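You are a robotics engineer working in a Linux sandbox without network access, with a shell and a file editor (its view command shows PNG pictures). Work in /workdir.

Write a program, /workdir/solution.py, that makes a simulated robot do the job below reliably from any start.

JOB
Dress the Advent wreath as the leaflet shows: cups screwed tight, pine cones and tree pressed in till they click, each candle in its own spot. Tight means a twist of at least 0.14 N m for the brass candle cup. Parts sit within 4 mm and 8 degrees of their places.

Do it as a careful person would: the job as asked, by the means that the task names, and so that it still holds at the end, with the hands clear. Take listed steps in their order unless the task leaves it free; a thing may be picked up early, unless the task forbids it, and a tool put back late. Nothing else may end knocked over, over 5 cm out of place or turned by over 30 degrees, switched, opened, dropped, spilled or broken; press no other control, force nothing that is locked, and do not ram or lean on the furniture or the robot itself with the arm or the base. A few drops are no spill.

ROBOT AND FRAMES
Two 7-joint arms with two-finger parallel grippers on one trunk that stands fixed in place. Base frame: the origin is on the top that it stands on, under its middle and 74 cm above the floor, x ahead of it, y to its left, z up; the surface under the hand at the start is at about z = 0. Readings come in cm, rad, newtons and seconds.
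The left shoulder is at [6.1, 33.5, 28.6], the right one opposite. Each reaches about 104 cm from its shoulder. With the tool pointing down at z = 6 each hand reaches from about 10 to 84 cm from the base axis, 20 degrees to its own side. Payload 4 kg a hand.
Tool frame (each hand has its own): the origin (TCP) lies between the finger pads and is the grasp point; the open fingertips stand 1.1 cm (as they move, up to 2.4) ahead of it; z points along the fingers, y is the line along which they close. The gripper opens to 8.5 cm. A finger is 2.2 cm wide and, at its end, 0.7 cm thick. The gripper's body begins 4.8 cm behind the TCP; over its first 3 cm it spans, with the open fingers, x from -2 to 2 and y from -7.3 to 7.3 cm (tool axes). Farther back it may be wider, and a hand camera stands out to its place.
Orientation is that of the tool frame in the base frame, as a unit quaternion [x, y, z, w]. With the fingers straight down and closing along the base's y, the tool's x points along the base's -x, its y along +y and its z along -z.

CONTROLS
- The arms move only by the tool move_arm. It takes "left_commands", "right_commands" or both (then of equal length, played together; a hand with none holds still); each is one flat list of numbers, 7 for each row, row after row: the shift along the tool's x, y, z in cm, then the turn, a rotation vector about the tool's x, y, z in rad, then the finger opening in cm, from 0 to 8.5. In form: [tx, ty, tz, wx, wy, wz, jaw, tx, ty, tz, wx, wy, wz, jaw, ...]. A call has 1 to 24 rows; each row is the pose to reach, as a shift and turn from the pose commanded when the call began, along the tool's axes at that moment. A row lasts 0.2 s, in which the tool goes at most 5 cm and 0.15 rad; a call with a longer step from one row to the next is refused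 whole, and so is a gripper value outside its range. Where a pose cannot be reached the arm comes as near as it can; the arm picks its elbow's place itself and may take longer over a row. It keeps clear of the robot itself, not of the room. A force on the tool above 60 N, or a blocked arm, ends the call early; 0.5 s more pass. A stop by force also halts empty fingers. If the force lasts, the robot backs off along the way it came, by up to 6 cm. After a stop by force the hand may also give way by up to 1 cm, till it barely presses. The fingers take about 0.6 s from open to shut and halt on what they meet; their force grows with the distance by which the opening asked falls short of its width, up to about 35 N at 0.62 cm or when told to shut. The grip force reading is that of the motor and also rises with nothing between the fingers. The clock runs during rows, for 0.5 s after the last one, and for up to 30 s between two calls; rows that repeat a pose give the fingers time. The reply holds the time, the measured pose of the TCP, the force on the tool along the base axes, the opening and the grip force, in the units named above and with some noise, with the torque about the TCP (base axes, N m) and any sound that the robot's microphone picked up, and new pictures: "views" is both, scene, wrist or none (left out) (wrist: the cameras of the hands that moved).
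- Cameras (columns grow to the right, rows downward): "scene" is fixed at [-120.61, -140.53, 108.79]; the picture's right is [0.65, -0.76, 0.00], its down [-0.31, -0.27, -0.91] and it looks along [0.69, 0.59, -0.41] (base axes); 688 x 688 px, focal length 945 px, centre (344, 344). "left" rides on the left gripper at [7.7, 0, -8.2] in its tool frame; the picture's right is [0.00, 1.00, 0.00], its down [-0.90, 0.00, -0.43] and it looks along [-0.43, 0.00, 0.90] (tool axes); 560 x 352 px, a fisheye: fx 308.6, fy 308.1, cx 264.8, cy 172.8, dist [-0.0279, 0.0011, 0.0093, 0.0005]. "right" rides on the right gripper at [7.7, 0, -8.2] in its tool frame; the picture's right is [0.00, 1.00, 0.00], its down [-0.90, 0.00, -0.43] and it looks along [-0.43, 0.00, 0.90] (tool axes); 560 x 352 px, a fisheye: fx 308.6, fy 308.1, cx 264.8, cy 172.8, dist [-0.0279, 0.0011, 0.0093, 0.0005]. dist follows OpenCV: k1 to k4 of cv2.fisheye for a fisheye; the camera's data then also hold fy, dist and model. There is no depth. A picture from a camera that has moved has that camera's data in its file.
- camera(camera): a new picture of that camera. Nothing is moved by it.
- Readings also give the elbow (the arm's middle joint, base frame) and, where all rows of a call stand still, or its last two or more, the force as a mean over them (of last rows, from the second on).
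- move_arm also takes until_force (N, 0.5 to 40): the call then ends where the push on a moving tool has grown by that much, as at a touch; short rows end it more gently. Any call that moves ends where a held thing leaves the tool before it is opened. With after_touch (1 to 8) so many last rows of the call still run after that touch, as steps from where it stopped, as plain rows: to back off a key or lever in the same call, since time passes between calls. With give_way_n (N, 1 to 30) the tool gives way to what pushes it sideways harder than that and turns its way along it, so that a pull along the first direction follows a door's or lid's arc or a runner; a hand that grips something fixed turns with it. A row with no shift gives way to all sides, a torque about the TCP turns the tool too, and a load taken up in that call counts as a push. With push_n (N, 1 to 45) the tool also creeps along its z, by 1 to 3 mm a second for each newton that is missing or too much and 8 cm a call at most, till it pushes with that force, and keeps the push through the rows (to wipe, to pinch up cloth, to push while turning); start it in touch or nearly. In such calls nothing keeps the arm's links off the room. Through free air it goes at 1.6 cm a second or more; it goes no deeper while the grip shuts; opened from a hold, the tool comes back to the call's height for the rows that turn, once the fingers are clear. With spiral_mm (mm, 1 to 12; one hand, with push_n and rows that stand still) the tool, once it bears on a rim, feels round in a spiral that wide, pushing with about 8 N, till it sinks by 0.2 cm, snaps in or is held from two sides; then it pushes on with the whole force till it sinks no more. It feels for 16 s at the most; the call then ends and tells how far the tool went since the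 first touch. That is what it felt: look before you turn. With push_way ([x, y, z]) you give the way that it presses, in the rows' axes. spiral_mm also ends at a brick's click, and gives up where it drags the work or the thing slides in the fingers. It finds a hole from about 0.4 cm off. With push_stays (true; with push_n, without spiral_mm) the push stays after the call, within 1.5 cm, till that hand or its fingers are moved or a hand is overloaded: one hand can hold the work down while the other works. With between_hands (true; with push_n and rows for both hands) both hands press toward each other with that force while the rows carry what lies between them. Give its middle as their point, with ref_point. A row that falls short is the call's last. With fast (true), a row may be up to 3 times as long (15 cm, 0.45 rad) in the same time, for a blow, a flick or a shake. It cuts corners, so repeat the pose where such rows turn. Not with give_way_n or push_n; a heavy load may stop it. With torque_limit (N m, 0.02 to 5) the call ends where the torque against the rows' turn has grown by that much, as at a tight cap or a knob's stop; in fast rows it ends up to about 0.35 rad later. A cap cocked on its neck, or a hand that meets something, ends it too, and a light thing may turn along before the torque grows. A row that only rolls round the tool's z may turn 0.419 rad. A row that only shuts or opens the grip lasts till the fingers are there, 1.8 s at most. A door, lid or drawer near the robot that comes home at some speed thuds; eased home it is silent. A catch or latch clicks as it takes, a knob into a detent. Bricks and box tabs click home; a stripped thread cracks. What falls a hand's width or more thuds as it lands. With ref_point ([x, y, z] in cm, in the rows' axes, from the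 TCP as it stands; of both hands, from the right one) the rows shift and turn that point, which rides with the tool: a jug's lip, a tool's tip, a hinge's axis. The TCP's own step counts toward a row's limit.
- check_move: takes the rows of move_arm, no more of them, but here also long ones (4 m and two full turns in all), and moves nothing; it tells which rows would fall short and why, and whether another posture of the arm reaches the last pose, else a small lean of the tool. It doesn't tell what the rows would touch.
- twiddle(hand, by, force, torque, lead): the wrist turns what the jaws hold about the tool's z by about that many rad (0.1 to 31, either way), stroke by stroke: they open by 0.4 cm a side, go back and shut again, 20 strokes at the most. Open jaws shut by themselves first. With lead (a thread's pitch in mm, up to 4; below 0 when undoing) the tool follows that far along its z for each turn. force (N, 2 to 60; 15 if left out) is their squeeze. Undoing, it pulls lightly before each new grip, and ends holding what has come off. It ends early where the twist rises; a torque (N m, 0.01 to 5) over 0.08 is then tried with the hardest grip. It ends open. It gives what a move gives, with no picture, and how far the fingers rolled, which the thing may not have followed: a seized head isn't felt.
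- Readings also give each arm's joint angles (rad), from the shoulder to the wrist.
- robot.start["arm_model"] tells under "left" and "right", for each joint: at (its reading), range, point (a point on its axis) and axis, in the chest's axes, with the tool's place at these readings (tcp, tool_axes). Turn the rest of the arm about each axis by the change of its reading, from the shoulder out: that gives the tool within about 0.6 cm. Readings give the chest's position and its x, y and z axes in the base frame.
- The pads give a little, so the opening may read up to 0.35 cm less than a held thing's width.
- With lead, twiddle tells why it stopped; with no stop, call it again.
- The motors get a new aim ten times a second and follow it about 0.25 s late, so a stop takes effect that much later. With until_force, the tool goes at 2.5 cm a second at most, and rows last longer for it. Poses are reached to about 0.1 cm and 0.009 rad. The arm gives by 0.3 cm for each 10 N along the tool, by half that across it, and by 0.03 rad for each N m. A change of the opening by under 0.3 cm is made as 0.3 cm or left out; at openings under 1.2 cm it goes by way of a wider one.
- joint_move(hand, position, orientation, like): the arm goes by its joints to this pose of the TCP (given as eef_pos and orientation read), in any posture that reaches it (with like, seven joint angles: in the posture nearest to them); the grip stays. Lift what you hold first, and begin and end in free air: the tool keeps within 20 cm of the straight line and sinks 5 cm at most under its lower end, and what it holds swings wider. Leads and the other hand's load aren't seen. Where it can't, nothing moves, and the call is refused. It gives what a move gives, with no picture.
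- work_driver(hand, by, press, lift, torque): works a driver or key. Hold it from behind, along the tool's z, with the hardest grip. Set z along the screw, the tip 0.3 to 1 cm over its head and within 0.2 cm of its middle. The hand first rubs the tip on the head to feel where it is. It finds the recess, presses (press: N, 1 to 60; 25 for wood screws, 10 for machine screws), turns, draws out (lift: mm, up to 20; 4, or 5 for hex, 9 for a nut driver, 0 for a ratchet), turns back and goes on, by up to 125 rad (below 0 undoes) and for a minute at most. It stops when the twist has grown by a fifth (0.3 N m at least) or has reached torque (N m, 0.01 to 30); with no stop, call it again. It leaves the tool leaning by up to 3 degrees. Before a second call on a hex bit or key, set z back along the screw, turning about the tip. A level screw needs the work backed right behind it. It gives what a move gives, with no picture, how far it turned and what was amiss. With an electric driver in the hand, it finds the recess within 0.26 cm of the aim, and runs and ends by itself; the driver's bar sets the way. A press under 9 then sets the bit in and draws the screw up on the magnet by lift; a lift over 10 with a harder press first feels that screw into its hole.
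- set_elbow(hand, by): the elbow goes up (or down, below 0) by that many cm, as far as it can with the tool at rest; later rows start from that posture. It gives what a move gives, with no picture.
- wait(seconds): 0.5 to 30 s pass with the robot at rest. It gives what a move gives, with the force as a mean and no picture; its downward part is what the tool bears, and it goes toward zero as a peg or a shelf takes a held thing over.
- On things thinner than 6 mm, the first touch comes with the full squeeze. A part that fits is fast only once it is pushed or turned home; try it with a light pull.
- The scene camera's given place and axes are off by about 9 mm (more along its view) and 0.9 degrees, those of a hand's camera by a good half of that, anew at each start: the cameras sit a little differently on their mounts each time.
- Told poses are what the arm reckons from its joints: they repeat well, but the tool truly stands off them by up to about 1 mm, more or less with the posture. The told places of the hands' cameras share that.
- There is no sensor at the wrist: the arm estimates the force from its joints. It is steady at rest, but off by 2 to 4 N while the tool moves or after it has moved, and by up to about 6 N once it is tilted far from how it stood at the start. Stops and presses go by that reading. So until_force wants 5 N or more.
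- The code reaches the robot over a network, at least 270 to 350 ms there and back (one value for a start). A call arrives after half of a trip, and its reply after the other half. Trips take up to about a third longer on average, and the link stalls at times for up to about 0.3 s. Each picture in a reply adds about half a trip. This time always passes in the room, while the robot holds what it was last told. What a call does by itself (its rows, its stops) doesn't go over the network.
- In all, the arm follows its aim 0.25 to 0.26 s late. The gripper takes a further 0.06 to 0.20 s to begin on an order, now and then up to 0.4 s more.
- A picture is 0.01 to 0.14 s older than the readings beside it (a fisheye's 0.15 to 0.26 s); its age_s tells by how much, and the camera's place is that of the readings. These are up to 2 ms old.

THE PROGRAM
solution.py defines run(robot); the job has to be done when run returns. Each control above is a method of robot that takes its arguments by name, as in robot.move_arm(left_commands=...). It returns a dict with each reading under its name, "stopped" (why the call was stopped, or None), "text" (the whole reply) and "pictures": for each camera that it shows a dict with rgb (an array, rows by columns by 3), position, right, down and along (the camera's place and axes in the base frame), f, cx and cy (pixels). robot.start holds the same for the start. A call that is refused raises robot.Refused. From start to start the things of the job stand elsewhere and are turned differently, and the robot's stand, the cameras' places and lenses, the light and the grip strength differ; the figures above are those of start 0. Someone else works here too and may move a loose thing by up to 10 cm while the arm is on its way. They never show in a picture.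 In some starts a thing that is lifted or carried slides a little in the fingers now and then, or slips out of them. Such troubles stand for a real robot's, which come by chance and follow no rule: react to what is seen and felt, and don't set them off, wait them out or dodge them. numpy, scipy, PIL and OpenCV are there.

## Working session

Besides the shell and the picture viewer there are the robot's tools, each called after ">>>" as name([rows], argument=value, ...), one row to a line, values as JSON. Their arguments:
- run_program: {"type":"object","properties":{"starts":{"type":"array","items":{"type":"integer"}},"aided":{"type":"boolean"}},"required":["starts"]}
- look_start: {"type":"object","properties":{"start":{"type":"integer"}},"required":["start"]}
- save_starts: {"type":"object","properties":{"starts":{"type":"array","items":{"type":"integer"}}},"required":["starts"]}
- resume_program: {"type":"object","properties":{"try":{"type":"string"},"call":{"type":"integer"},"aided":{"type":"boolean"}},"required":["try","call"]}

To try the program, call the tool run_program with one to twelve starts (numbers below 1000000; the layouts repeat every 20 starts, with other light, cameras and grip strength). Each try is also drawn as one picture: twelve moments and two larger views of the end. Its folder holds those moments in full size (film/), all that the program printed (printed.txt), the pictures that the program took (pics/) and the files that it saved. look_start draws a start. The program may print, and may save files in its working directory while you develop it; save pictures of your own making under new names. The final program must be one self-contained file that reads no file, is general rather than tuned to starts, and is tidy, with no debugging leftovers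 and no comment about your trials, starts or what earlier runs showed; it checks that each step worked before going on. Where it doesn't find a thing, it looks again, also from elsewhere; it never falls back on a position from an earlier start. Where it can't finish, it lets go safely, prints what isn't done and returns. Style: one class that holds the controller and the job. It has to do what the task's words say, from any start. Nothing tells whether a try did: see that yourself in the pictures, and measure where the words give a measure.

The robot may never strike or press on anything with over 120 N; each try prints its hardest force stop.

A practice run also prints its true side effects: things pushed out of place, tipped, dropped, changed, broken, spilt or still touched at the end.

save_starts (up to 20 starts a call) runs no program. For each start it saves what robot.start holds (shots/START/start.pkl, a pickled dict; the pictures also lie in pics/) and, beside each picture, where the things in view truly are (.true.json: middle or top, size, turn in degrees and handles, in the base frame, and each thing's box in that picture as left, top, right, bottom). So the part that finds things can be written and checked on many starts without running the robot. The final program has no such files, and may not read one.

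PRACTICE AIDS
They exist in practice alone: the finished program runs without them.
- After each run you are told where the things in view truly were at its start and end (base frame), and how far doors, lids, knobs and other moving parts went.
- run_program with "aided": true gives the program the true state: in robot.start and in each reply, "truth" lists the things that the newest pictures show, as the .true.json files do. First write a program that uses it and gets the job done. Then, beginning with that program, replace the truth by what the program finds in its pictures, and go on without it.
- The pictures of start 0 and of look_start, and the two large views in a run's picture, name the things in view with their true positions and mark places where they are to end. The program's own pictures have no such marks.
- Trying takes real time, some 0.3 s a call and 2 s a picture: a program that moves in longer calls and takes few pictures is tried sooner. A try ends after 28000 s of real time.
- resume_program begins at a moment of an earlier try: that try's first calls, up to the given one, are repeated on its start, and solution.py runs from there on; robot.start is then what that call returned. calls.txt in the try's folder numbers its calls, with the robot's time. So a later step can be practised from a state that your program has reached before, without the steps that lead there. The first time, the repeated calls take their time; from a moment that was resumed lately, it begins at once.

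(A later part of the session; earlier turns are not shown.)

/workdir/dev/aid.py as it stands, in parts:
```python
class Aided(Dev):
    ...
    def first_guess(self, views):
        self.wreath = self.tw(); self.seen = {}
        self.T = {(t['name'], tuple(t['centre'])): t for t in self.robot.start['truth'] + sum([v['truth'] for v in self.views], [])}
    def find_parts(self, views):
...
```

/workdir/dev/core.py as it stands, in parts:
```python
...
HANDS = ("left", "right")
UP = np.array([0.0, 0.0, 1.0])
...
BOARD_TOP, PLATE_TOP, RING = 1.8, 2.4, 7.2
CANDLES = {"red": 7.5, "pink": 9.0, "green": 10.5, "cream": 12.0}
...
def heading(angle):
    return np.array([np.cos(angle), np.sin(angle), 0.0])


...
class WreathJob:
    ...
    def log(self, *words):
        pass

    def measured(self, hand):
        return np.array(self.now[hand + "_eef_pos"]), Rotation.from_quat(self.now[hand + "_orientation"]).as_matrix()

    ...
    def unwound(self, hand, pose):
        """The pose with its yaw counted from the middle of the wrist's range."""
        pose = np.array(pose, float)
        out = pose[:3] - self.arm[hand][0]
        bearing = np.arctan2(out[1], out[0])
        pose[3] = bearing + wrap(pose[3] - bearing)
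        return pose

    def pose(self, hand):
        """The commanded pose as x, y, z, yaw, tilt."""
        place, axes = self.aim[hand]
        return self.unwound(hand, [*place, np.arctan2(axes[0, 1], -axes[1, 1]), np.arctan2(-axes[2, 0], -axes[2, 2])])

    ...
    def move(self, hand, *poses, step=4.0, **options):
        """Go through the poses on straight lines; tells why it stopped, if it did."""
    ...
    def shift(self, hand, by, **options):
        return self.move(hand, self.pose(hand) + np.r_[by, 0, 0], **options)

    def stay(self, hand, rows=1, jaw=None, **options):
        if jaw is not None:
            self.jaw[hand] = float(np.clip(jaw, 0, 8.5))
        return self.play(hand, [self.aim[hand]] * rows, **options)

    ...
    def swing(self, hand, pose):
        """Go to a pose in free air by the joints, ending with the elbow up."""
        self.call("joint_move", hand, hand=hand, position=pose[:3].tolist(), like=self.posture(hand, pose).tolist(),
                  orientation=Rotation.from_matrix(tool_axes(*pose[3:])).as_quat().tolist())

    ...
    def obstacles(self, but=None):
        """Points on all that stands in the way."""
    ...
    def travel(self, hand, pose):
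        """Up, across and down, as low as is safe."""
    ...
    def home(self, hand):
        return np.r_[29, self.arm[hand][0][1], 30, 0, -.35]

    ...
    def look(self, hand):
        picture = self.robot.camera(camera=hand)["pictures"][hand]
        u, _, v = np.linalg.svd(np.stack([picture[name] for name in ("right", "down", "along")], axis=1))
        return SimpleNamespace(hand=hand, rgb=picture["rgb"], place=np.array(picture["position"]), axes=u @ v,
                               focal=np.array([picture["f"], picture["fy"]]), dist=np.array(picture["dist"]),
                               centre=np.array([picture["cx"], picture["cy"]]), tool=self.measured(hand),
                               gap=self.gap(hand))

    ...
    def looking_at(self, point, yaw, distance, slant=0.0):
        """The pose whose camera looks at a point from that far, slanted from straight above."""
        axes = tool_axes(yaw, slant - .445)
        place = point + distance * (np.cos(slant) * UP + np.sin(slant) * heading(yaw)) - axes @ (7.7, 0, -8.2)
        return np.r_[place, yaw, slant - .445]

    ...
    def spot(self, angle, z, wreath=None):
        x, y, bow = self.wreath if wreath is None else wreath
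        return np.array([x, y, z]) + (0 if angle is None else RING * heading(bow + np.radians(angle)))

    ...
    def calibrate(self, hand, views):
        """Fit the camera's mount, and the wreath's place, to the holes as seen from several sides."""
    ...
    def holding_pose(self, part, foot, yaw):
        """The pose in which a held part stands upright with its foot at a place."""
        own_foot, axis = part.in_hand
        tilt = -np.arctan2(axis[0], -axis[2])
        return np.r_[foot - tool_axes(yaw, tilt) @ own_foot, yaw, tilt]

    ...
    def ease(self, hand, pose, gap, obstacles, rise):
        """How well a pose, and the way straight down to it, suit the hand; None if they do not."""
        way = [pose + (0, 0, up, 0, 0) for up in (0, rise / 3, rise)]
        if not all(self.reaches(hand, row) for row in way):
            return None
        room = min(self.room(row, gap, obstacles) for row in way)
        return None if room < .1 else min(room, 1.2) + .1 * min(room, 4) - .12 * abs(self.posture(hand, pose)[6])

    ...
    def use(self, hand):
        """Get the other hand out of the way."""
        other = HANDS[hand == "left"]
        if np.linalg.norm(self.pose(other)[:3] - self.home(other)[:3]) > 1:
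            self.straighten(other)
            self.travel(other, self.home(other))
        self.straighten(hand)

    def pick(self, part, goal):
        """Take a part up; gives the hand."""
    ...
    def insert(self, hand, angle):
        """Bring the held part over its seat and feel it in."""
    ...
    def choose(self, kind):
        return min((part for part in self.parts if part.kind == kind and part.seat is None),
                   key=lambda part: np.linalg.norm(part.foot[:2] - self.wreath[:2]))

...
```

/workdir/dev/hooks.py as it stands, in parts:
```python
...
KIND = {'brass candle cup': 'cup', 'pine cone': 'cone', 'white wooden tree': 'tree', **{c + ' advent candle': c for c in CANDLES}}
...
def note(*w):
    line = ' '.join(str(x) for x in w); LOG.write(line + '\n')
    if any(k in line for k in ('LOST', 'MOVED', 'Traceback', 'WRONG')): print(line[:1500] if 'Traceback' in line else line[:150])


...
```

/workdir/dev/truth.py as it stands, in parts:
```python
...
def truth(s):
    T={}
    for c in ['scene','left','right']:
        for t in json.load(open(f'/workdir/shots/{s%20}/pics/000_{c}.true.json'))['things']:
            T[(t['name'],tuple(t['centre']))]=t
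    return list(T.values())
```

View /workdir/runs/010_start10/film.png

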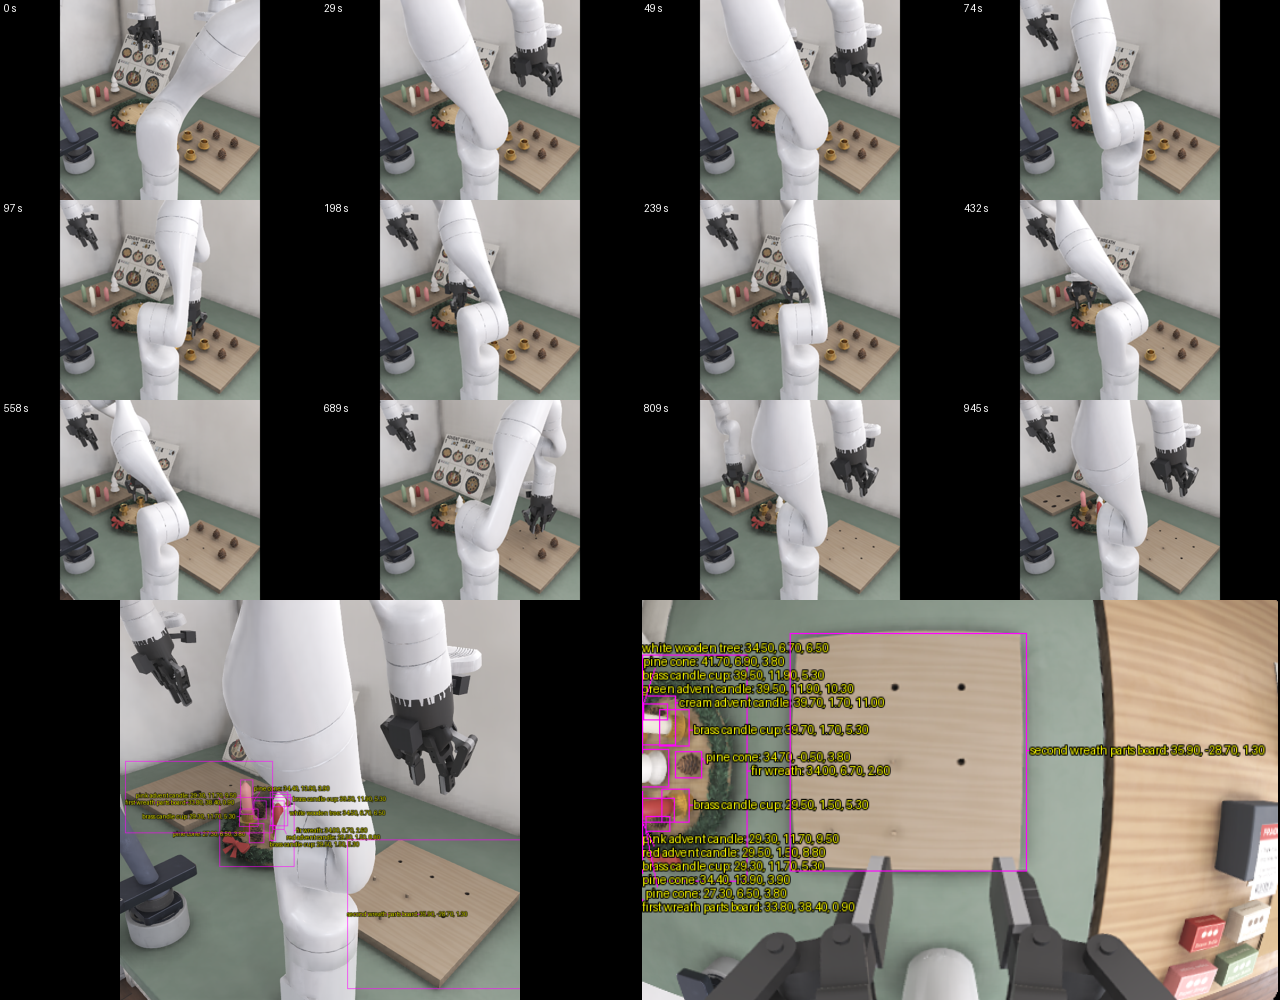

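```bash
cd /workdir && cat dev/truth.py; python3 - <<'E'
import sys; sys.path.insert(0,'dev')
from truth import *
import numpy as np
for s in range(20):
    T=truth(s)
    T=T if isinstance(T,list) else list(T.values())
    def f(n): return [t for t in T if n in t['name']]
    print(s,' | '.join(f"{t['name'][:6]} {t['centre'][0]:.0f},{t['centre'][1]:.0f} y{t['yaw']:.0f}" for t in f('wreath')+f('leaflet')+f('board')))
print(set(t['name'] for t in T))
print(T[0])
E
```

```text
import json,pickle,numpy as np
def truth(s):
    T={}
    for c in ['scene','left','right']:
        for t in json.load(open(f'/workdir/shots/{s%20}/pics/000_{c}.true.json'))['things']:
            T[(t['name'],tuple(t['centre']))]=t
    return list(T.values())
0 fir wr 33,7 y-92 | wreath 62,34 y-90 | second 32,-27 y-80 | wreath 62,34 y-90 | second 32,-27 y-80
1 fir wr 34,6 y-88 | wreath 62,34 y-90 | second 33,-26 y-82 | wreath 62,34 y-90 | second 33,-26 y-82
2 fir wr 35,12 y-90 | wreath 62,38 y-90 | second 31,-23 y-85 | wreath 62,38 y-90 | second 31,-23 y-85
3 fir wr 33,7 y-93 | second 30,-25 y-93 | wreath 61,36 y-86 | wreath 61,36 y-86 | second 30,-25 y-93
4 fir wr 35,8 y-91 | second 32,-26 y-77 | wreath 61,32 y-89 | wreath 61,32 y-89 | second 32,-26 y-77
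5 fir wr 35,11 y-93 | wreath 62,38 y-90 | second 35,-21 y-87 | wreath 62,38 y-90 | second 35,-21 y-87
6 fir wr 33,5 y-90 | second 31,-28 y-105 | wreath 61,38 y-89 | wreath 61,38 y-89 | second 31,-28 y-105
7 fir wr 34,6 y-89 | second 33,-27 y-80 | wreath 62,32 y-90 | wreath 62,32 y-90 | second 33,-27 y-80
8 fir wr 32,7 y-87 | wreath 61,30 y-91 | second 33,-24 y-88 | wreath 61,30 y-91 | second 33,-24 y-88
9 fir wr 34,7 y-88 | second 34,-27 y-87 | wreath 62,32 y-90 | wreath 62,32 y-90 | second 34,-27 y-87
10 fir wr 34,7 y-88 | second 36,-29 y-90 | wreath 62,32 y-90 | wreath 62,32 y-90 | second 36,-29 y-90
11 fir wr 35,6 y-92 | second 32,-26 y-91 | wreath 61,31 y-89 | wreath 61,31 y-89 | second 32,-26 y-91
12 fir wr 35,12 y-90 | second 36,-23 y-83 | wreath 62,38 y-90 | wreath 62,38 y-90 | second 36,-23 y-83
13 fir wr 33,6 y-90 | second 36,-29 y-95 | wreath 61,34 y-89 | wreath 61,34 y-89 | second 36,-29 y-95
14 fir wr 27,11 y-90 | second 30,-22 y-82 | wreath 56,38 y-90 | wreath 56,38 y-90 | second 30,-22 y-82
15 fir wr 35,6 y-90 | second 30,-27 y-96 | wreath 62,34 y-90 | wreath 62,34 y-90 | second 30,-27 y-96
16 fir wr 30,12 y-91 | wreath 58,36 y-90 | second 29,-18 y-87 | wreath 58,36 y-90 | second 29,-18 y-87
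17 fir wr 30,-4 y-90 | second 29,-36 y-82 | wreath 56,22 y-90 | wreath 56,22 y-90 | second 29,-36 y-82
18 fir wr 32,7 y-93 | second 34,-28 y-68 | wreath 60,30 y-90 | wreath 60,30 y-90 | second 34,-28 y-68
19 fir wr 34,7 y-93 | wreath 62,32 y-90 | second 29,-25 y-88 | wreath 62,32 y-90 | second 29,-25 y-88
{'pine cone', 'red advent candle', 'green advent candle', 'brass candle cup', 'fir wreath', 'white wooden tree', 'wreath leaflet', 'cream advent candle', 'second wreath parts board', 'pink advent candle'}
{'name': 'fir wreath', 'centre': [34.1, 6.9, 2.6], 'size': [28.4, 29.4, 5.5], 'yaw': -93.0, 'tilt': 0, 'foot_top_z': [-0.2, 5.4], 'box': [381, -29, 538, 167]}
```

```bash
cd /workdir && cat > dev/gather.py <<'E'


SURVEY = [(29, 33, 30, 0, -.35), (31, 47, 30, 1.3, -.1), (43, 42, 30, .2, -.4), (43, 15, 30, -.3, -.35), (27, 17, 30, -.5, -.1), (26, 24, 30, -1.6, -.25)]
class Gather(Aided):
    def high(self):
        for hand in HANDS:
            side = np.sign(self.arm[hand][0][1]); self.use(hand); self.jaw[hand] = 8.5
            self.shift(hand, max(0, 30 - self.pose(hand)[2]) * UP)
            for p in SURVEY:
                p = np.array(p) * (1, side, 1, side, 1)
                self.move(hand, p); self.look(hand)
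                self.log('high', p, self.measured(hand)[0])
    def run(self):
        try:
            self.go()
        except Exception:
            note(traceback.format_exc())
        finally:
            pickle.dump(dict(views=self.views, mount=self.mount), open('log.pkl', 'wb'))
            print('END', self.robot.n)
    def go(self):
        rng = np.random.default_rng(int(abs(self.now['left_eef_pos'][0] * 100 + self.now['right_eef_pos'][1] * 1e4)))
        for hand in HANDS:
            self.shift(hand, max(0, 33 - self.pose(hand)[2]) * UP)
            self.swing(hand, self.home(hand))
        self.high()
        self.first_guess(None)
        for hand in HANDS[::-1]:
            self.use(hand)
            middle = self.spot(None, PLATE_TOP)
            bearing = np.arctan2(*(middle - self.arm[hand][0])[1::-1])
            close = []
            for turn, height in ((-2.0, 24), (-1.3, 13), (0, 13), (1.3, 13), (2.0, 24)):
                yaw = bearing + turn
                self.move(hand, np.r_[middle[:2] - 1.0 * heading(yaw)[:2], height, yaw, 0])
                close.append(self.look(hand))
            self.calibrate(hand, close)
        self.find_parts(None)
        for kind in ['tree', rng.choice(list(CANDLES)), 'cup', 'cone']:
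            try:
                part = self.choose(kind); goal = self.spot(rng.choice([45, 135, 225, 315]) + (45 if kind in ('cone', 'tree') else 0), 4.5)
                origin = part.foot.copy(); hand = self.pick(part, goal)
                s = rng.uniform(.25, .95); at = origin + s * (goal - origin); at[2] = rng.uniform(8, 12)
                self.travel(hand, self.holding_pose(part, at, self.pose(hand)[3]))
                self.held[hand] = None; self.parts = [p for p in self.parts if p is not part]
                self.stay(hand, jaw=6); self.shift(hand, 5 * UP)
            except Trouble as t:
                self.log('trouble', t)
        n = len(self.views); self.high()
        T = {(t['name'], tuple(np.round(t['centre']))): t for v in self.views[n:] for t in v['truth']}
        lying = [t for t in T.values() if t['name'] in KIND and t['tilt'] > 15]
        for t in lying[:5]:
            c = np.array(t['centre']); hand = 'left' if c[1] > 5 else 'right'; self.use(hand); ob = self.obstacles()
            poses = [p for p in (self.looking_at(c, yaw, 25, .35) for yaw in np.radians(np.arange(0, 360, 30))) if self.ease(hand, p, 8.5, ob, 3)]
            poses.sort(key=lambda p: self.unwound(hand, p)[3])
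            self.log('inspect', t, len(poses))
            for p in poses and [poses[0], poses[len(poses) // 2], poses[-1]]:
                try: self.travel(hand, p); self.look(hand)
                except Trouble as e: self.log('trouble', e)


def run(robot):
    Gather(robot).run()
E
./mk hooks aid gather
```

```text
(no output)
```

>>> run_program(starts=[100,102,104,106,108,111,112,114,115,117,118,119], aided=true)

```text
start 100: the program ran to its end; ended at 275 s after 151 calls; force stops 0; side effects: none; picture: runs/011_start100/film.png
truly, at the start (base frame, cm): fir wreath middle [33.2, 7.0, 2.6], turned -92.0 degrees; cream advent candle middle [24.9, 29.8, 6.2], turned -83.0 degrees; green advent candle middle [23.9, 37.3, 5.5], turned -83.0 degrees; pink advent candle middle [32.8, 30.9, 4.7], turned -83.0 degrees; red advent candle middle [31.8, 38.3, 4.0], turned -83.0 degrees; brass candle cup middle [20.7, -20.2, 3.5], turned -80.0 degrees; brass candle cup middle [22.0, -27.6, 3.5], turned -80.0 degrees; brass candle cup middle [28.6, -18.8, 3.5], turned -80.0 degrees; brass candle cup middle [29.9, -26.2, 3.5], turned -80.0 degrees; pine cone middle [37.0, -17.4, 3.2], turned -80.0 degrees; pine cone middle [38.3, -24.8, 3.2], turned -80.0 degrees; pine cone middle [39.5, -32.1, 3.2], turned -80.0 degrees; pine cone middle [31.2, -33.6, 3.2], turned -80.0 degrees; white wooden tree middle [40.7, 35.9, 5.9], turned -83.0 degrees; second wreath parts board middle [31.5, -26.9, 1.3], turned -80.0 degrees; wreath leaflet middle [61.6, 34.5, 13.3], turned -90.0 degrees
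truly, at the end (base frame, cm): fir wreath middle [33.2, 7.0, 2.6], turned -92.0 degrees; cream advent candle middle [24.9, 29.8, 6.2], turned -83.0 degrees; green advent candle middle [23.9, 37.3, 5.5], turned -83.0 degrees; pink advent candle middle [32.8, 30.9, 4.7], turned -83.0 degrees; red advent candle middle [34.8, 27.4, 5.6], turned -71.0 degrees; brass candle cup middle [20.7, -20.2, 3.5], turned -80.0 degrees; brass candle cup middle [22.0, -27.6, 3.5], turned -80.0 degrees; brass candle cup middle [28.6, 4.4, 4.1], turned -65.0 degrees; brass candle cup middle [29.9, -26.2, 3.5], turned -80.0 degrees; pine cone middle [49.9, -13.9, 1.5], turned 154.0 degrees; pine cone middle [38.2, -24.8, 3.2], turned -80.0 degrees; pine cone middle [39.5, -32.1, 3.2], turned -80.0 degrees; pine cone middle [31.2, -33.6, 3.2], turned -80.0 degrees; white wooden tree middle [37.4, 24.8, 5.5], turned -59.0 degrees; second wreath parts board middle [31.5, -27.0, 1.3], turned -80.0 degrees; first wreath parts board middle [33.2, 39.5, 0.9], turned -83.0 degrees
END 151

start 102: the program ran to its end; ended at 334 s after 176 calls; force stops 0; side effects: none; picture: runs/011_start102/film.png
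truly, at the start (base frame, cm): fir wreath middle [35.0, 11.5, 2.6], turned -90.0 degrees; cream advent candle middle [23.4, 36.3, 6.2], turned -100.0 degrees; green advent candle middle [24.6, 43.7, 5.5], turned -100.0 degrees; pink advent candle middle [31.2, 35.0, 4.7], turned -100.0 degrees; red advent candle middle [32.5, 42.4, 4.0], turned -100.0 degrees; brass candle cup middle [20.5, -15.6, 3.5], turned -85.0 degrees; brass candle cup middle [21.1, -23.1, 3.5], turned -85.0 degrees; brass candle cup middle [28.5, -14.9, 3.5], turned -85.0 degrees; brass candle cup middle [29.1, -22.4, 3.5], turned -85.0 degrees; pine cone middle [36.9, -14.2, 3.2], turned -85.0 degrees; pine cone middle [37.6, -21.7, 3.2], turned -85.0 degrees; pine cone middle [38.2, -29.1, 3.2], turned -85.0 degrees; pine cone middle [29.7, -29.9, 3.2], turned -85.0 degrees; white wooden tree middle [40.3, 37.5, 5.9], turned -100.0 degrees; second wreath parts board middle [30.7, -23.3, 1.3], turned -85.0 degrees; wreath leaflet middle [61.5, 37.5, 13.3], turned -90.0 degrees
truly, at the end (base frame, cm): fir wreath middle [35.0, 11.5, 2.6], turned -90.0 degrees; cream advent candle middle [23.4, 36.3, 6.2], turned -100.0 degrees; green advent candle middle [27.5, 24.4, 5.3], turned -105.0 degrees; pink advent candle middle [31.2, 35.0, 4.7], turned -100.0 degrees; red advent candle middle [32.5, 42.4, 4.0], turned -100.0 degrees; brass candle cup middle [20.5, -15.6, 3.5], turned -85.0 degrees; brass candle cup middle [21.1, -23.1, 3.5], turned -85.0 degrees; brass candle cup middle [31.7, -4.1, 1.8], turned -55.0 degrees; brass candle cup middle [29.1, -22.4, 3.5], turned -85.0 degrees; pine cone middle [44.2, -1.8, 1.5], turned -88.0 degrees; pine cone middle [37.6, -21.7, 3.2],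 turned -85.0 degrees; pine cone middle [38.2, -29.1, 3.2], turned -85.0 degrees; pine cone middle [29.7, -29.9, 3.2], turned -85.0 degrees; white wooden tree middle [43.2, 7.1, 5.2], turned 3.0 degrees; second wreath parts board middle [30.7, -23.3, 1.3], turned -85.0 degrees; wreath leaflet middle [61.5, 37.5, 13.3], turned -90.0 degrees
END 176

start 104: the program ran to its end; ended at 260 s after 141 calls; force stops 0; side effects: none; picture: runs/011_start104/film.png
truly, at the start (base frame, cm): fir wreath middle [34.8, 7.5, 2.6], turned -91.0 degrees; cream advent candle middle [23.5, 30.9, 6.2], turned -87.0 degrees; green advent candle middle [23.0, 38.4, 5.5], turned -87.0 degrees; pink advent candle middle [31.4, 31.4, 4.7], turned -87.0 degrees; red advent candle middle [31.0, 38.9, 4.0], turned -87.0 degrees; brass candle cup middle [20.6, -19.7, 3.5], turned -77.0 degrees; brass candle cup middle [22.3, -27.0, 3.5], turned -77.0 degrees; brass candle cup middle [28.4, -17.9, 3.5], turned -77.0 degrees; brass candle cup middle [30.0, -25.2, 3.5], turned -77.0 degrees; pine cone middle [36.6, -16.0, 3.2], turned -77.0 degrees; pine cone middle [38.3, -23.3, 3.2], turned -77.0 degrees; pine cone middle [40.0, -30.6, 3.2], turned -77.0 degrees; pine cone middle [31.7, -32.5, 3.2], turned -77.0 degrees; white wooden tree middle [50.6, 43.2, 3.8], turned -171.0 degrees; wreath leaflet middle [61.1, 32.0, 13.3], turned -89.0 degrees; second wreath parts board middle [31.7, -25.9, 1.3], turned -77.0 degrees
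truly, at the end (base frame, cm): fir wreath middle [34.8, 7.6, 2.6], turned -91.0 degrees; cream advent candle middle [28.9, 22.0, 6.0], turned -80.0 degrees; green advent candle middle [23.0, 38.4, 5.5], turned -87.0 degrees; pink advent candle middle [31.4, 31.4, 4.7], turned -87.0 degrees; red advent candle middle [31.0, 38.9, 4.0], turned -87.0 degrees; brass candle cup middle [20.6, -19.7, 3.5], turned -77.0 degrees; brass candle cup middle [22.2, -27.0, 3.5], turned -77.0 degrees; brass candle cup middle [25.0, -3.9, 1.9], turned -2.0 degrees; brass candle cup middle [30.0, -25.2, 3.5], turned -77.0 degrees; pine cone middle [27.4, 7.7, 3.9], turned -90.0 degrees; pine cone middle [38.3, -23.3, 3.2], turned -77.0 degrees; pine cone middle [40.0, -30.6, 3.2], turned -77.0 degrees; pine cone middle [31.7, -32.5, 3.2], turned -77.0 degrees; white wooden tree middle [50.6, 43.2, 3.8], turned -171.0 degrees; first wreath parts board middle [32.4, 40.0, 0.9], turned -87.0 degrees; second wreath parts board middle [31.7, -25.9, 1.3], turned -77.0 degrees
Traceback (most recent call last):
  File "solution.py", line 757, in run
    self.go()
    ~~~~~~~^^
  File "solution.py", line 795, in go
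    c = np.array(t['centre']); hand = 'left' if c[1] > 5 else 'right'; self.use(hand); ob = self.obstacles()
                                                                       ~~~~~~~~^^^^^^
  File "solution.py", line 460, in use
    self.straighten(other)
    ~~~~~~~~~~~~~~~^^^^^^^
  File "solution.py", line 282, in straighten
    self.swing(hand, np.r_[pose[:3], pose[3] + np.sign(self.arm[hand][0][1]) * q[6], 0])
    ~~~~~~~~~~^^^^^^^^^^^^^^^^^^^^^^^^^^^^^^^^^^^^^^^^^^^^^^^^^^^^^^^^^^^^^^^^^^^^^^^^^^
  File "solution.py", line 205, in swing
    self.call("joint_move", hand, hand=hand, position=pose[:3].tolist(), like=self.posture(hand, pose).tolist(),
    ~~~~~~~~~^^^^^^^^^^^^^^^^^^^^^^^^^^^^^^^^^^^^^^^^^^^^^^^^^^^^^^^^^^^^^^^^^^^^^^^^^^^^^^^^^^^^^^^^^^^^^^^^^^^
  File "solution.py", line 153, in call
    self.now = getattr(self.robot, control)(**arguments)
               ~~~~~~~~~~~~~~~~~~~~~~~~~~~~^^^^^^^^^^^^^
  File "solution.py", line 648, in g
    r = f(**k); s.n += 1
END 140

start 106: the program ran to its end; ended at 321 s after 164 calls; force stops 0; side effects: none; picture: runs/011_start106/film.png
truly, at the start (base frame, cm): fir wreath middle [32.8, 5.3, 2.6], turned -90.0 degrees; cream advent candle middle [24.1, 31.2, 6.2], turned -84.0 degrees; green advent candle middle [23.4, 38.7, 5.5], turned -84.0 degrees; pink advent candle middle [32.1, 32.0, 4.7], turned -84.0 degrees; red advent candle middle [31.3, 39.5, 4.0], turned -84.0 degrees; brass candle cup middle [24.3, -17.4, 3.5], turned -105.0 degrees; brass candle cup middle [22.4, -24.6, 3.5], turned -105.0 degrees; brass candle cup middle [32.0, -19.5, 3.5], turned -105.0 degrees; brass candle cup middle [30.1, -26.7, 3.5], turned -105.0 degrees; pine cone middle [40.3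, -21.7, 3.2], turned -105.0 degrees; pine cone middle [38.3, -28.9, 3.2], turned -105.0 degrees; pine cone middle [36.4, -36.2, 3.2], turned -105.0 degrees; pine cone middle [28.2, -34.0, 3.2], turned -105.0 degrees; white wooden tree middle [40.1, 36.8, 5.9], turned -84.0 degrees; second wreath parts board middle [31.3, -28.1, 1.3], turned -105.0 degrees; wreath leaflet middle [61.1, 37.7, 13.3], turned -89.0 degrees
truly, at the end (base frame, cm): fir wreath middle [32.8, 5.3, 2.6], turned -90.0 degrees; cream advent candle middle [24.1, 31.2, 6.2], turned -84.0 degrees; green advent candle middle [26.4, 21.4, 5.3], turned -90.0 degrees; pink advent candle middle [32.1, 32.0, 4.7], turned -84.0 degrees; red advent candle middle [31.3, 39.5, 4.0], turned -84.0 degrees; brass candle cup middle [27.8, 7.7, 4.1], turned -101.0 degrees; brass candle cup middle [22.4, -24.6, 3.5], turned -105.0 degrees; brass candle cup middle [32.0, -19.5, 3.5], turned -105.0 degrees; brass candle cup middle [30.1, -26.7, 3.5], turned -105.0 degrees; pine cone middle [37.8, 3.4, 3.9], turned 168.0 degrees; pine cone middle [38.3, -28.9, 3.2], turned -105.0 degrees; pine cone middle [36.4, -36.1, 3.2], turned -105.0 degrees; pine cone middle [28.2, -34.0, 3.2], turned -105.0 degrees; white wooden tree middle [39.7, 31.5, 3.7], turned 3.0 degrees; first wreath parts board middle [32.7, 40.6, 0.9], turned -84.0 degrees; wreath leaflet middle [61.1, 37.7, 13.3], turned -89.0 degrees
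END 164

start 108: the program ran to its end; ended at 326 s after 171 calls; force stops 0; side effects: none; picture: runs/011_start108/film.png
truly, at the start (base frame, cm): fir wreath middle [31.8, 6.9, 2.6], turned -87.0 degrees; cream advent candle middle [23.3, 29.8, 6.2], turned -93.0 degrees; green advent candle middle [23.6, 37.3, 5.5], turned -93.0 degrees; pink advent candle middle [31.3, 29.4, 4.7], turned -93.0 degrees; red advent candle middle [31.6, 36.9, 4.0], turned -93.0 degrees; brass candle cup middle [23.0, -15.5, 3.5], turned -88.0 degrees; brass candle cup middle [23.2, -22.9, 3.5], turned -88.0 degrees; brass candle cup middle [31.0, -15.2, 3.5], turned -88.0 degrees; brass candle cup middle [31.2, -22.7, 3.5], turned -88.0 degrees; pine cone middle [39.5, -15.0, 3.2], turned -88.0 degrees; pine cone middle [39.7, -22.5, 3.2], turned -88.0 degrees; pine cone middle [39.9, -29.9, 3.2], turned -88.0 degrees; pine cone middle [31.4, -30.2, 3.2], turned -88.0 degrees; white wooden tree middle [40.0, 33.0, 5.9], turned -93.0 degrees; wreath leaflet middle [61.1, 30.5, 13.3], turned -91.0 degrees; second wreath parts board middle [32.7, -23.7, 1.3], turned -88.0 degrees
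truly, at the end (base frame, cm): fir wreath middle [31.8, 6.9, 2.6], turned -87.0 degrees; cream advent candle middle [23.3, 29.8, 6.2], turned -93.0 degrees; green advent candle middle [23.6, 37.3, 5.5], turned -93.0 degrees; pink advent candle middle [31.3, 29.4, 4.7], turned -92.0 degrees; red advent candle middle [33.8, 11.9, 3.5], turned -10.0 degrees; brass candle cup middle [23.0, -15.5, 3.5], turned -88.0 degrees; brass candle cup middle [23.2, -23.0, 3.5], turned -88.0 degrees; brass candle cup middle [31.0, -15.2, 3.5], turned -91.0 degrees; brass candle cup middle [31.2, -22.7, 3.5], turned -88.0 degrees; pine cone middle [51.7, -13.4, 1.5], turned -125.0 degrees; pine cone middle [39.7, -22.5, 3.2], turned -88.0 degrees; pine cone middle [39.9, -30.0, 3.2], turned -88.0 degrees; pine cone middle [31.4, -30.2, 3.2], turned -88.0 degrees; white wooden tree middle [43.7, 34.7, 3.8], turned -140.0 degrees; first wreath parts board middle [33.2, 37.8, 0.9], turned -93.0 degrees; wreath leaflet middle [61.1, 30.5, 13.3], turned -91.0 degrees
[102 178] LOST cup
END 171

start 111: the program ran to its end; ended at 325 s after 171 calls; force stops 0; side effects: none; picture: runs/011_start111/film.png
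truly, at the start (base frame, cm): fir wreath middle [34.8, 6.3, 2.6], turned -92.0 degrees; cream advent candle middle [23.1, 27.8, 6.2], turned -86.0 degrees; green advent candle middle [22.6, 35.2, 5.5], turned -86.0 degrees; pink advent candle middle [31.1, 28.3, 4.7], turned -86.0 degrees; red advent candle middle [48.7, 26.6, 3.8], turned 4.0 degrees; brass candle cup middle [22.9, -17.7, 3.5], turned -91.0 degrees; brass candle cup middle [22.8, -25.2, 3.5], turned -91.0 degrees; brass candle cup middle [30.9, -17.9, 3.5], turned -91.0 degrees; brass candle cup middle [30.8, -25.4, 3.5], turned -91.0 degrees; pine cone middle [39.4, -18.0, 3.2], turned -91.0 degrees; pine cone middle [39.3, -25.5, 3.2], turned -91.0 degrees; pine cone middle [39.2, -33.0, 3.2], turned -91.0 degrees; pine cone middle [30.7, -32.9, 3.2], turned -91.0 degrees; white wooden tree middle [39.3, 32.9, 5.9], turned -86.0 degrees; wreath leaflet middle [61.3, 30.8, 13.3], turned -89.0 degrees; second wreath parts board middle [32.3, -26.4, 1.3], turned -91.0 degrees
truly, at the end (base frame, cm): fir wreath middle [34.8, 6.3, 2.6], turned -92.0 degrees; cream advent candle middle [23.1, 27.8, 6.2], turned -86.0 degrees; green advent candle middle [30.4, 13.4, 4.6], turned -98.0 degrees; pink advent candle middle [31.1, 28.3, 4.7], turned -86.0 degrees; red advent candle middle [48.7, 26.6, 3.8], turned 4.0 degrees; brass candle cup middle [22.9, -17.7, 3.5], turned -91.0 degrees; brass candle cup middle [22.8, -25.2, 3.5], turned -91.0 degrees; brass candle cup middle [27.4, -6.9, 1.9], turned -46.0 degrees; brass candle cup middle [30.8, -25.4, 3.5], turned -91.0 degrees; pine cone middle [37.4, -9.5, 2.8], turned -91.0 degrees; pine cone middle [39.3, -25.5, 3.2], turned -91.0 degrees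; pine cone middle [39.2, -33.0, 3.2], turned -91.0 degrees; pine cone middle [30.7, -32.9, 3.2], turned -91.0 degrees; white wooden tree middle [48.0, 18.3, 2.0], turned -140.0 degrees; wreath leaflet middle [61.4, 30.8, 13.3], turned -89.0 degrees; first wreath parts board middle [32.0, 36.9, 0.9], turned -86.0 degrees
END 171

start 112: the program ran to its end; ended at 310 s after 163 calls; force stops 0; side effects: wreath candle0 on the floor; picture: runs/011_start112/film.png
truly, at the start (base frame, cm): fir wreath middle [35.0, 11.5, 2.6], turned -90.0 degrees; cream advent candle middle [25.3, 34.1, 6.2], turned -90.0 degrees; green advent candle middle [25.3, 41.6, 5.5], turned -90.0 degrees; pink advent candle middle [33.3, 34.0, 4.7], turned -90.0 degrees; red advent candle middle [33.3, 41.5, 4.0], turned -90.0 degrees; brass candle cup middle [15.5, -4.1, 1.7], turned -7.0 degrees; brass candle cup middle [26.4, -23.3, 3.5], turned -83.0 degrees; brass candle cup middle [33.4, -14.9, 3.5], turned -83.0 degrees; brass candle cup middle [34.3, -22.4, 3.5], turned -83.0 degrees; pine cone middle [41.9, -13.9, 3.2], turned -83.0 degrees; pine cone middle [42.8, -21.4, 3.2], turned -83.0 degrees; pine cone middle [43.7, -28.8, 3.2], turned -83.0 degrees; pine cone middle [35.2, -29.8, 3.2], turned -83.0 degrees; white wooden tree middle [41.8, 38.0, 5.9], turned -90.0 degrees; second wreath parts board middle [35.9, -23.2, 1.3], turned -83.0 degrees; wreath leaflet middle [61.5, 37.5, 13.3], turned -90.0 degrees
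truly, at the end (base frame, cm): fir wreath middle [35.0, 11.5, 2.6], turned -90.0 degrees; green advent candle middle [25.3, 41.6, 5.5], turned -90.0 degrees; pink advent candle middle [33.3, 34.0, 4.7], turned -90.0 degrees; red advent candle middle [33.3, 41.5, 4.0], turned -90.0 degrees; brass candle cup middle [23.1, 1.4, 1.7], turned -16.0 degrees; brass candle cup middle [26.4, -23.3, 3.5], turned -83.0 degrees; brass candle cup middle [33.4, -14.9, 3.5], turned -83.0 degrees; brass candle cup middle [34.3, -22.4, 3.5], turned -83.0 degrees; pine cone middle [36.5, 5.0, 4.0], turned -40.0 degrees; pine cone middle [42.8, -21.3, 3.2], turned -83.0 degrees; pine cone middle [43.7, -28.8, 3.2], turned -83.0 degrees; pine cone middle [35.2, -29.8, 3.2], turned -83.0 degrees; white wooden tree middle [38.7, 18.7, 4.7], turned -95.0 degrees; first wreath parts board middle [34.9, 42.5, 0.9], turned -90.0 degrees; wreath leaflet middle [61.5, 37.5, 13.3], turned -90.0 degrees; second wreath parts board middle [35.9, -23.2, 1.3], turned -83.0 degrees
END 163

start 114: the program ran to its end; ended at 341 s after 170 calls; force stops 0; side effects: none; picture: runs/011_start114/film.png
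truly, at the start (base frame, cm): fir wreath middle [27.3, 11.2, 2.6], turned -90.0 degrees; cream advent candle middle [18.6, 32.8, 6.2], turned -88.0 degrees; green advent candle middle [18.3, 40.2, 5.5], turned -88.0 degrees; pink advent candle middle [26.6, 33.0, 4.7], turned -88.0 degrees; red advent candle middle [43.6, 32.1, 3.8], turned -69.0 degrees; brass candle cup middle [19.1, -15.0, 3.5], turned -82.0 degrees; brass candle cup middle [20.1, -22.4, 3.5], turned -82.0 degrees; brass candle cup middle [27.0, -13.9, 3.5], turned -82.0 degrees; brass candle cup middle [28.1, -21.3, 3.5], turned -82.0 degrees; pine cone middle [35.4, -12.7, 3.2], turned -82.0 degrees; pine cone middle [36.5, -20.1, 3.2], turned -82.0 degrees; pine cone middle [37.5, -27.5, 3.2], turned -82.0 degrees; pine cone middle [29.1, -28.7, 3.2], turned -82.0 degrees; white wooden tree middle [35.0, 37.4, 5.9], turned -88.0 degrees; wreath leaflet middle [56.5, 37.5, 13.3], turned -90.0 degrees; second wreath parts board middle [29.7, -22.1, 1.3], turned -82.0 degrees
truly, at the end (base frame, cm): fir wreath middle [27.3, 11.2, 2.6], turned -90.0 degrees; cream advent candle middle [18.6, 32.8, 6.2], turned -88.0 degrees; green advent candle middle [18.3, 40.2, 5.5], turned -88.0 degrees; pink advent candle middle [26.6, 33.0, 4.7], turned -88.0 degrees; red advent candle middle [41.6, 23.2, 1.1], turned 142.0 degrees; brass candle cup middle [19.1, -15.0, 3.5], turned -82.0 degrees; brass candle cup middle [20.1, -22.4, 3.5], turned -82.0 degrees; brass candle cup middle [28.7, -5.1, 1.7], turned -74.0 degrees; brass candle cup middle [28.0, -21.3, 3.5], turned -82.0 degrees; pine cone middle [32.1, -2.9, 1.7], turned -40.0 degrees; pine cone middle [36.5, -20.1, 3.2], turned -82.0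 degrees; pine cone middle [37.5, -27.5, 3.2], turned -82.0 degrees; pine cone middle [29.1, -28.7, 3.2], turned -82.0 degrees; white wooden tree middle [24.2, 11.0, 4.4], turned -4.0 degrees; second wreath parts board middle [29.7, -22.1, 1.3], turned -82.0 degrees; first wreath parts board middle [27.8, 41.6, 0.9], turned -88.0 degrees
END 170

start 115: the program ran to its end; ended at 342 s after 178 calls; force stops 0; side effects: none; picture: runs/011_start115/film.png
truly, at the start (base frame, cm): fir wreath middle [35.0, 6.5, 2.6], turned -90.0 degrees; cream advent candle middle [26.1, 30.7, 6.2], turned -82.0 degrees; green advent candle middle [25.0, 38.1, 5.5], turned -82.0 degrees; pink advent candle middle [34.0, 31.9, 4.7], turned -82.0 degrees; red advent candle middle [32.9, 39.3, 4.0], turned -82.0 degrees; brass candle cup middle [22.0, -17.8, 3.5], turned -96.0 degrees; brass candle cup middle [21.2, -25.2, 3.5], turned -96.0 degrees; brass candle cup middle [29.9, -18.6, 3.5], turned -96.0 degrees; brass candle cup middle [29.1, -26.1, 3.5], turned -96.0 degrees; pine cone middle [38.4, -19.5, 3.2], turned -96.0 degrees; pine cone middle [37.6, -27.0, 3.2], turned -96.0 degrees; pine cone middle [36.8, -34.4, 3.2], turned -96.0 degrees; pine cone middle [28.4, -33.5, 3.2], turned -96.0 degrees; white wooden tree middle [41.8, 37.1, 5.9], turned -82.0 degrees; second wreath parts board middle [30.5, -27.2, 1.3], turned -96.0 degrees; wreath leaflet middle [62.4, 34.2, 13.3], turned -90.0 degrees
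truly, at the end (base frame, cm): fir wreath middle [35.0, 6.5, 2.6], turned -90.0 degrees; cream advent candle middle [26.1, 30.7, 6.2], turned -82.0 degrees; green advent candle middle [25.0, 38.2, 5.5], turned -82.0 degrees; pink advent candle middle [32.5, 20.2, 3.9], turned -37.0 degrees; red advent candle middle [32.9, 39.3, 4.0], turned -82.0 degrees; brass candle cup middle [22.0, -17.8, 3.5], turned -96.0 degrees; brass candle cup middle [21.2, -25.2, 3.5], turned -96.0 degrees; brass candle cup middle [33.7, -1.3, 4.3], turned -103.0 degrees; brass candle cup middle [29.1, -26.1, 3.5], turned -96.0 degrees; pine cone middle [13.6, -22.7, 1.5], turned 38.0 degrees; pine cone middle [37.6, -27.0, 3.2], turned -96.0 degrees; pine cone middle [36.8, -34.4, 3.2], turned -96.0 degrees; pine cone middle [28.4, -33.5, 3.2], turned -96.0 degrees; white wooden tree middle [35.6, 5.3, 4.4], turned 138.0 degrees; second wreath parts board middle [30.5, -27.2, 1.3], turned -96.0 degrees; first wreath parts board middle [34.2, 40.5, 0.9], turned -82.0 degrees
END 178

start 117: the program ran to its end; ended at 312 s after 159 calls; force stops 0; side effects: none; picture: runs/011_start117/film.png
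truly, at the start (base frame, cm): fir wreath middle [30.0, -3.5, 2.6], turned -90.0 degrees; cream advent candle middle [18.5, 19.2, 6.2], turned -90.0 degrees; green advent candle middle [18.6, 26.7, 5.5], turned -90.0 degrees; pink advent candle middle [26.5, 19.1, 4.7], turned -90.0 degrees; red advent candle middle [26.6, 26.6, 4.0], turned -90.0 degrees; brass candle cup middle [18.6, -28.9, 3.5], turned -82.0 degrees; brass candle cup middle [19.7, -36.3, 3.5], turned -82.0 degrees; brass candle cup middle [26.5, -27.8, 3.5], turned -82.0 degrees; brass candle cup middle [27.6, -35.2, 3.5], turned -82.0 degrees; pine cone middle [35.0, -26.6, 3.2], turned -82.0 degrees; pine cone middle [36.0, -34.0, 3.2], turned -82.0 degrees; pine cone middle [37.0, -41.4, 3.2], turned -82.0 degrees; pine cone middle [28.6, -42.6, 3.2], turned -82.0 degrees; white wooden tree middle [46.3, 25.5, 3.9], turned 98.0 degrees; second wreath parts board middle [29.2, -36.0, 1.3], turned -82.0 degrees; wreath leaflet middle [56.5, 22.5, 13.3], turned -90.0 degrees
truly, at the end (base frame, cm): fir wreath middle [30.0, -3.5, 2.6], turned -90.0 degrees; cream advent candle middle [18.5, 19.2, 6.2], turned -90.0 degrees; green advent candle middle [30.4, 2.2, 7.7], turned -100.0 degrees; pink advent candle middle [26.5, 19.1, 4.7], turned -90.0 degrees; red advent candle middle [26.6, 26.6, 4.0], turned -90.0 degrees; brass candle cup middle [18.6, -28.9, 3.5], turned -82.0 degrees; brass candle cup middle [19.6, -36.3, 3.5], turned -82.0 degrees; brass candle cup middle [22.8, -5.6, 4.3], turned 24.0 degrees; brass candle cup middle [27.6, -35.2, 3.5], turned -82.0 degrees; pine cone middle [30.9, -20.4, 1.5], turned 56.0 degrees; pine cone middle [36.0, -34.0, 3.2], turned -82.0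 degrees; pine cone middle [37.0, -41.4, 3.2], turned -82.0 degrees; pine cone middle [28.6, -42.6, 3.2], turned -82.0 degrees; white wooden tree middle [46.3, 25.5, 3.9], turned 98.0 degrees; wreath leaflet middle [56.5, 22.5, 13.3], turned -90.0 degrees; first wreath parts board middle [28.1, 27.6, 0.9], turned -90.0 degrees
END 159

start 118: the program ran to its end; ended at 302 s after 164 calls; force stops 0; side effects: none; picture: runs/011_start118/film.png
truly, at the start (base frame, cm): fir wreath middle [31.6, 7.0, 2.6], turned -93.0 degrees; cream advent candle middle [24.0, 28.5, 6.2], turned -90.0 degrees; green advent candle middle [24.0, 36.0, 5.5], turned -90.0 degrees; pink advent candle middle [32.0, 28.5, 4.7], turned -90.0 degrees; red advent candle middle [32.0, 36.0, 4.0], turned -90.0 degrees; brass candle cup middle [22.5, -23.9, 3.5], turned -68.0 degrees; brass candle cup middle [25.2, -30.8, 3.5], turned -68.0 degrees; brass candle cup middle [29.9, -20.9, 3.5], turned -68.0 degrees; brass candle cup middle [32.7, -27.9, 3.5], turned -68.0 degrees; pine cone middle [37.8, -17.8, 3.2], turned -68.0 degrees; pine cone middle [40.6, -24.7, 3.2], turned -68.0 degrees; pine cone middle [43.3, -31.7, 3.2], turned -68.0 degrees; pine cone middle [35.4, -34.8, 3.2], turned -68.0 degrees; white wooden tree middle [40.5, 32.5, 5.9], turned -90.0 degrees; second wreath parts board middle [34.4, -28.2, 1.3], turned -68.0 degrees; wreath leaflet middle [60.4, 29.8, 13.3], turned -90.0 degrees
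truly, at the end (base frame, cm): fir wreath middle [31.6, 7.0, 2.6], turned -93.0 degrees; cream advent candle middle [24.0, 28.5, 6.2], turned -90.0 degrees; green advent candle middle [33.8, 9.6, 7.7], turned -81.0 degrees; pink advent candle middle [32.0, 28.5, 4.7], turned -90.0 degrees; red advent candle middle [32.0, 36.0, 4.0], turned -90.0 degrees; brass candle cup middle [22.5, -23.8, 3.5], turned -68.0 degrees; brass candle cup middle [25.3, -30.8, 3.5], turned -68.0 degrees; brass candle cup middle [33.2, -12.2, 1.7], turned 87.0 degrees; brass candle cup middle [32.7, -27.9, 3.5], turned -68.0 degrees; pine cone middle [34.0, 4.1, 5.2], turned -77.0 degrees; pine cone middle [40.6, -24.7, 3.2], turned -68.0 degrees; pine cone middle [43.4, -31.7, 3.2], turned -68.0 degrees; pine cone middle [35.5, -34.8, 3.2], turned -68.0 degrees; white wooden tree middle [41.4, 21.8, 2.8], turned 37.0 degrees; wreath leaflet middle [60.4, 29.8, 13.3], turned -90.0 degrees; first wreath parts board middle [33.5, 37.0, 0.9], turned -90.0 degrees
END 164

start 119: the program ran to its end; ended at 306 s after 162 calls; force stops 1, the hardest at 60 N; side effects: none; picture: runs/011_start119/film.png
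truly, at the start (base frame, cm): fir wreath middle [34.1, 6.9, 2.6], turned -93.0 degrees; cream advent candle middle [23.9, 31.8, 6.2], turned -93.0 degrees; green advent candle middle [24.3, 39.3, 5.5], turned -93.0 degrees; pink advent candle middle [31.9, 31.4, 4.7], turned -93.0 degrees; red advent candle middle [48.8, 33.8, 3.8], turned -147.0 degrees; brass candle cup middle [19.6, -17.2, 3.5], turned -88.0 degrees; brass candle cup middle [19.8, -24.6, 3.5], turned -88.0 degrees; brass candle cup middle [27.6, -16.9, 3.5], turned -88.0 degrees; brass candle cup middle [27.8, -24.4, 3.5], turned -88.0 degrees; pine cone middle [36.1, -16.7, 3.2], turned -88.0 degrees; pine cone middle [36.3, -24.2, 3.2], turned -88.0 degrees; pine cone middle [36.6, -31.7, 3.2], turned -88.0 degrees; pine cone middle [28.1, -31.9, 3.2], turned -88.0 degrees; white wooden tree middle [40.6, 34.9, 5.9], turned -93.0 degrees; wreath leaflet middle [61.5, 32.5, 13.3], turned -90.0 degrees; second wreath parts board middle [29.4, -25.4, 1.3], turned -88.0 degrees
truly, at the end (base frame, cm): fir wreath middle [34.1, 6.9, 2.6], turned -93.0 degrees; cream advent candle middle [23.9, 31.8, 6.2], turned -93.0 degrees; green advent candle middle [24.3, 39.3, 5.5], turned -93.0 degrees; pink advent candle middle [34.4, 24.7, 4.5], turned -103.0 degrees; red advent candle middle [48.8, 33.8, 3.8], turned -147.0 degrees; brass candle cup middle [19.6, -17.2, 3.5], turned -88.0 degrees; brass candle cup middle [19.8, -24.7, 3.5], turned -88.0 degrees; brass candle cup middle [32.5, -8.5, 1.8], turned -67.0 degrees; brass candle cup middle [27.8, -24.4, 3.5], turned -88.0 degrees; pine cone middle [73.4, -16.3, 0.5], turned -172.0 degrees; pine cone middle [36.3, -24.2, 3.2], turned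 -88.0 degrees; pine cone middle [36.5, -31.7, 3.2], turned -88.0 degrees; pine cone middle [28.0, -31.9, 3.2], turned -88.0 degrees; white wooden tree middle [29.5, 14.2, 5.2], turned -132.0 degrees; second wreath parts board middle [29.4, -25.4, 1.3], turned -88.0 degrees; first wreath parts board middle [33.8, 39.8, 0.9], turned -93.0 degrees
Traceback (most recent call last):
  File "solution.py", line 757, in run
    self.go()
    ~~~~~~~^^
  File "solution.py", line 795, in go
    c = np.array(t['centre']); hand = 'left' if c[1] > 5 else 'right'; self.use(hand); ob = self.obstacles()
                                                                       ~~~~~~~~^^^^^^
  File "solution.py", line 461, in use
    self.travel(other, self.home(other))
    ~~~~~~~~~~~^^^^^^^^^^^^^^^^^^^^^^^^^
  File "solution.py", line 270, in travel
    raise Trouble(f"the {hand} hand did not get to its place ({stopped})")
<run_path>.Trouble: the right hand did not get to its place (None)

END 162
```

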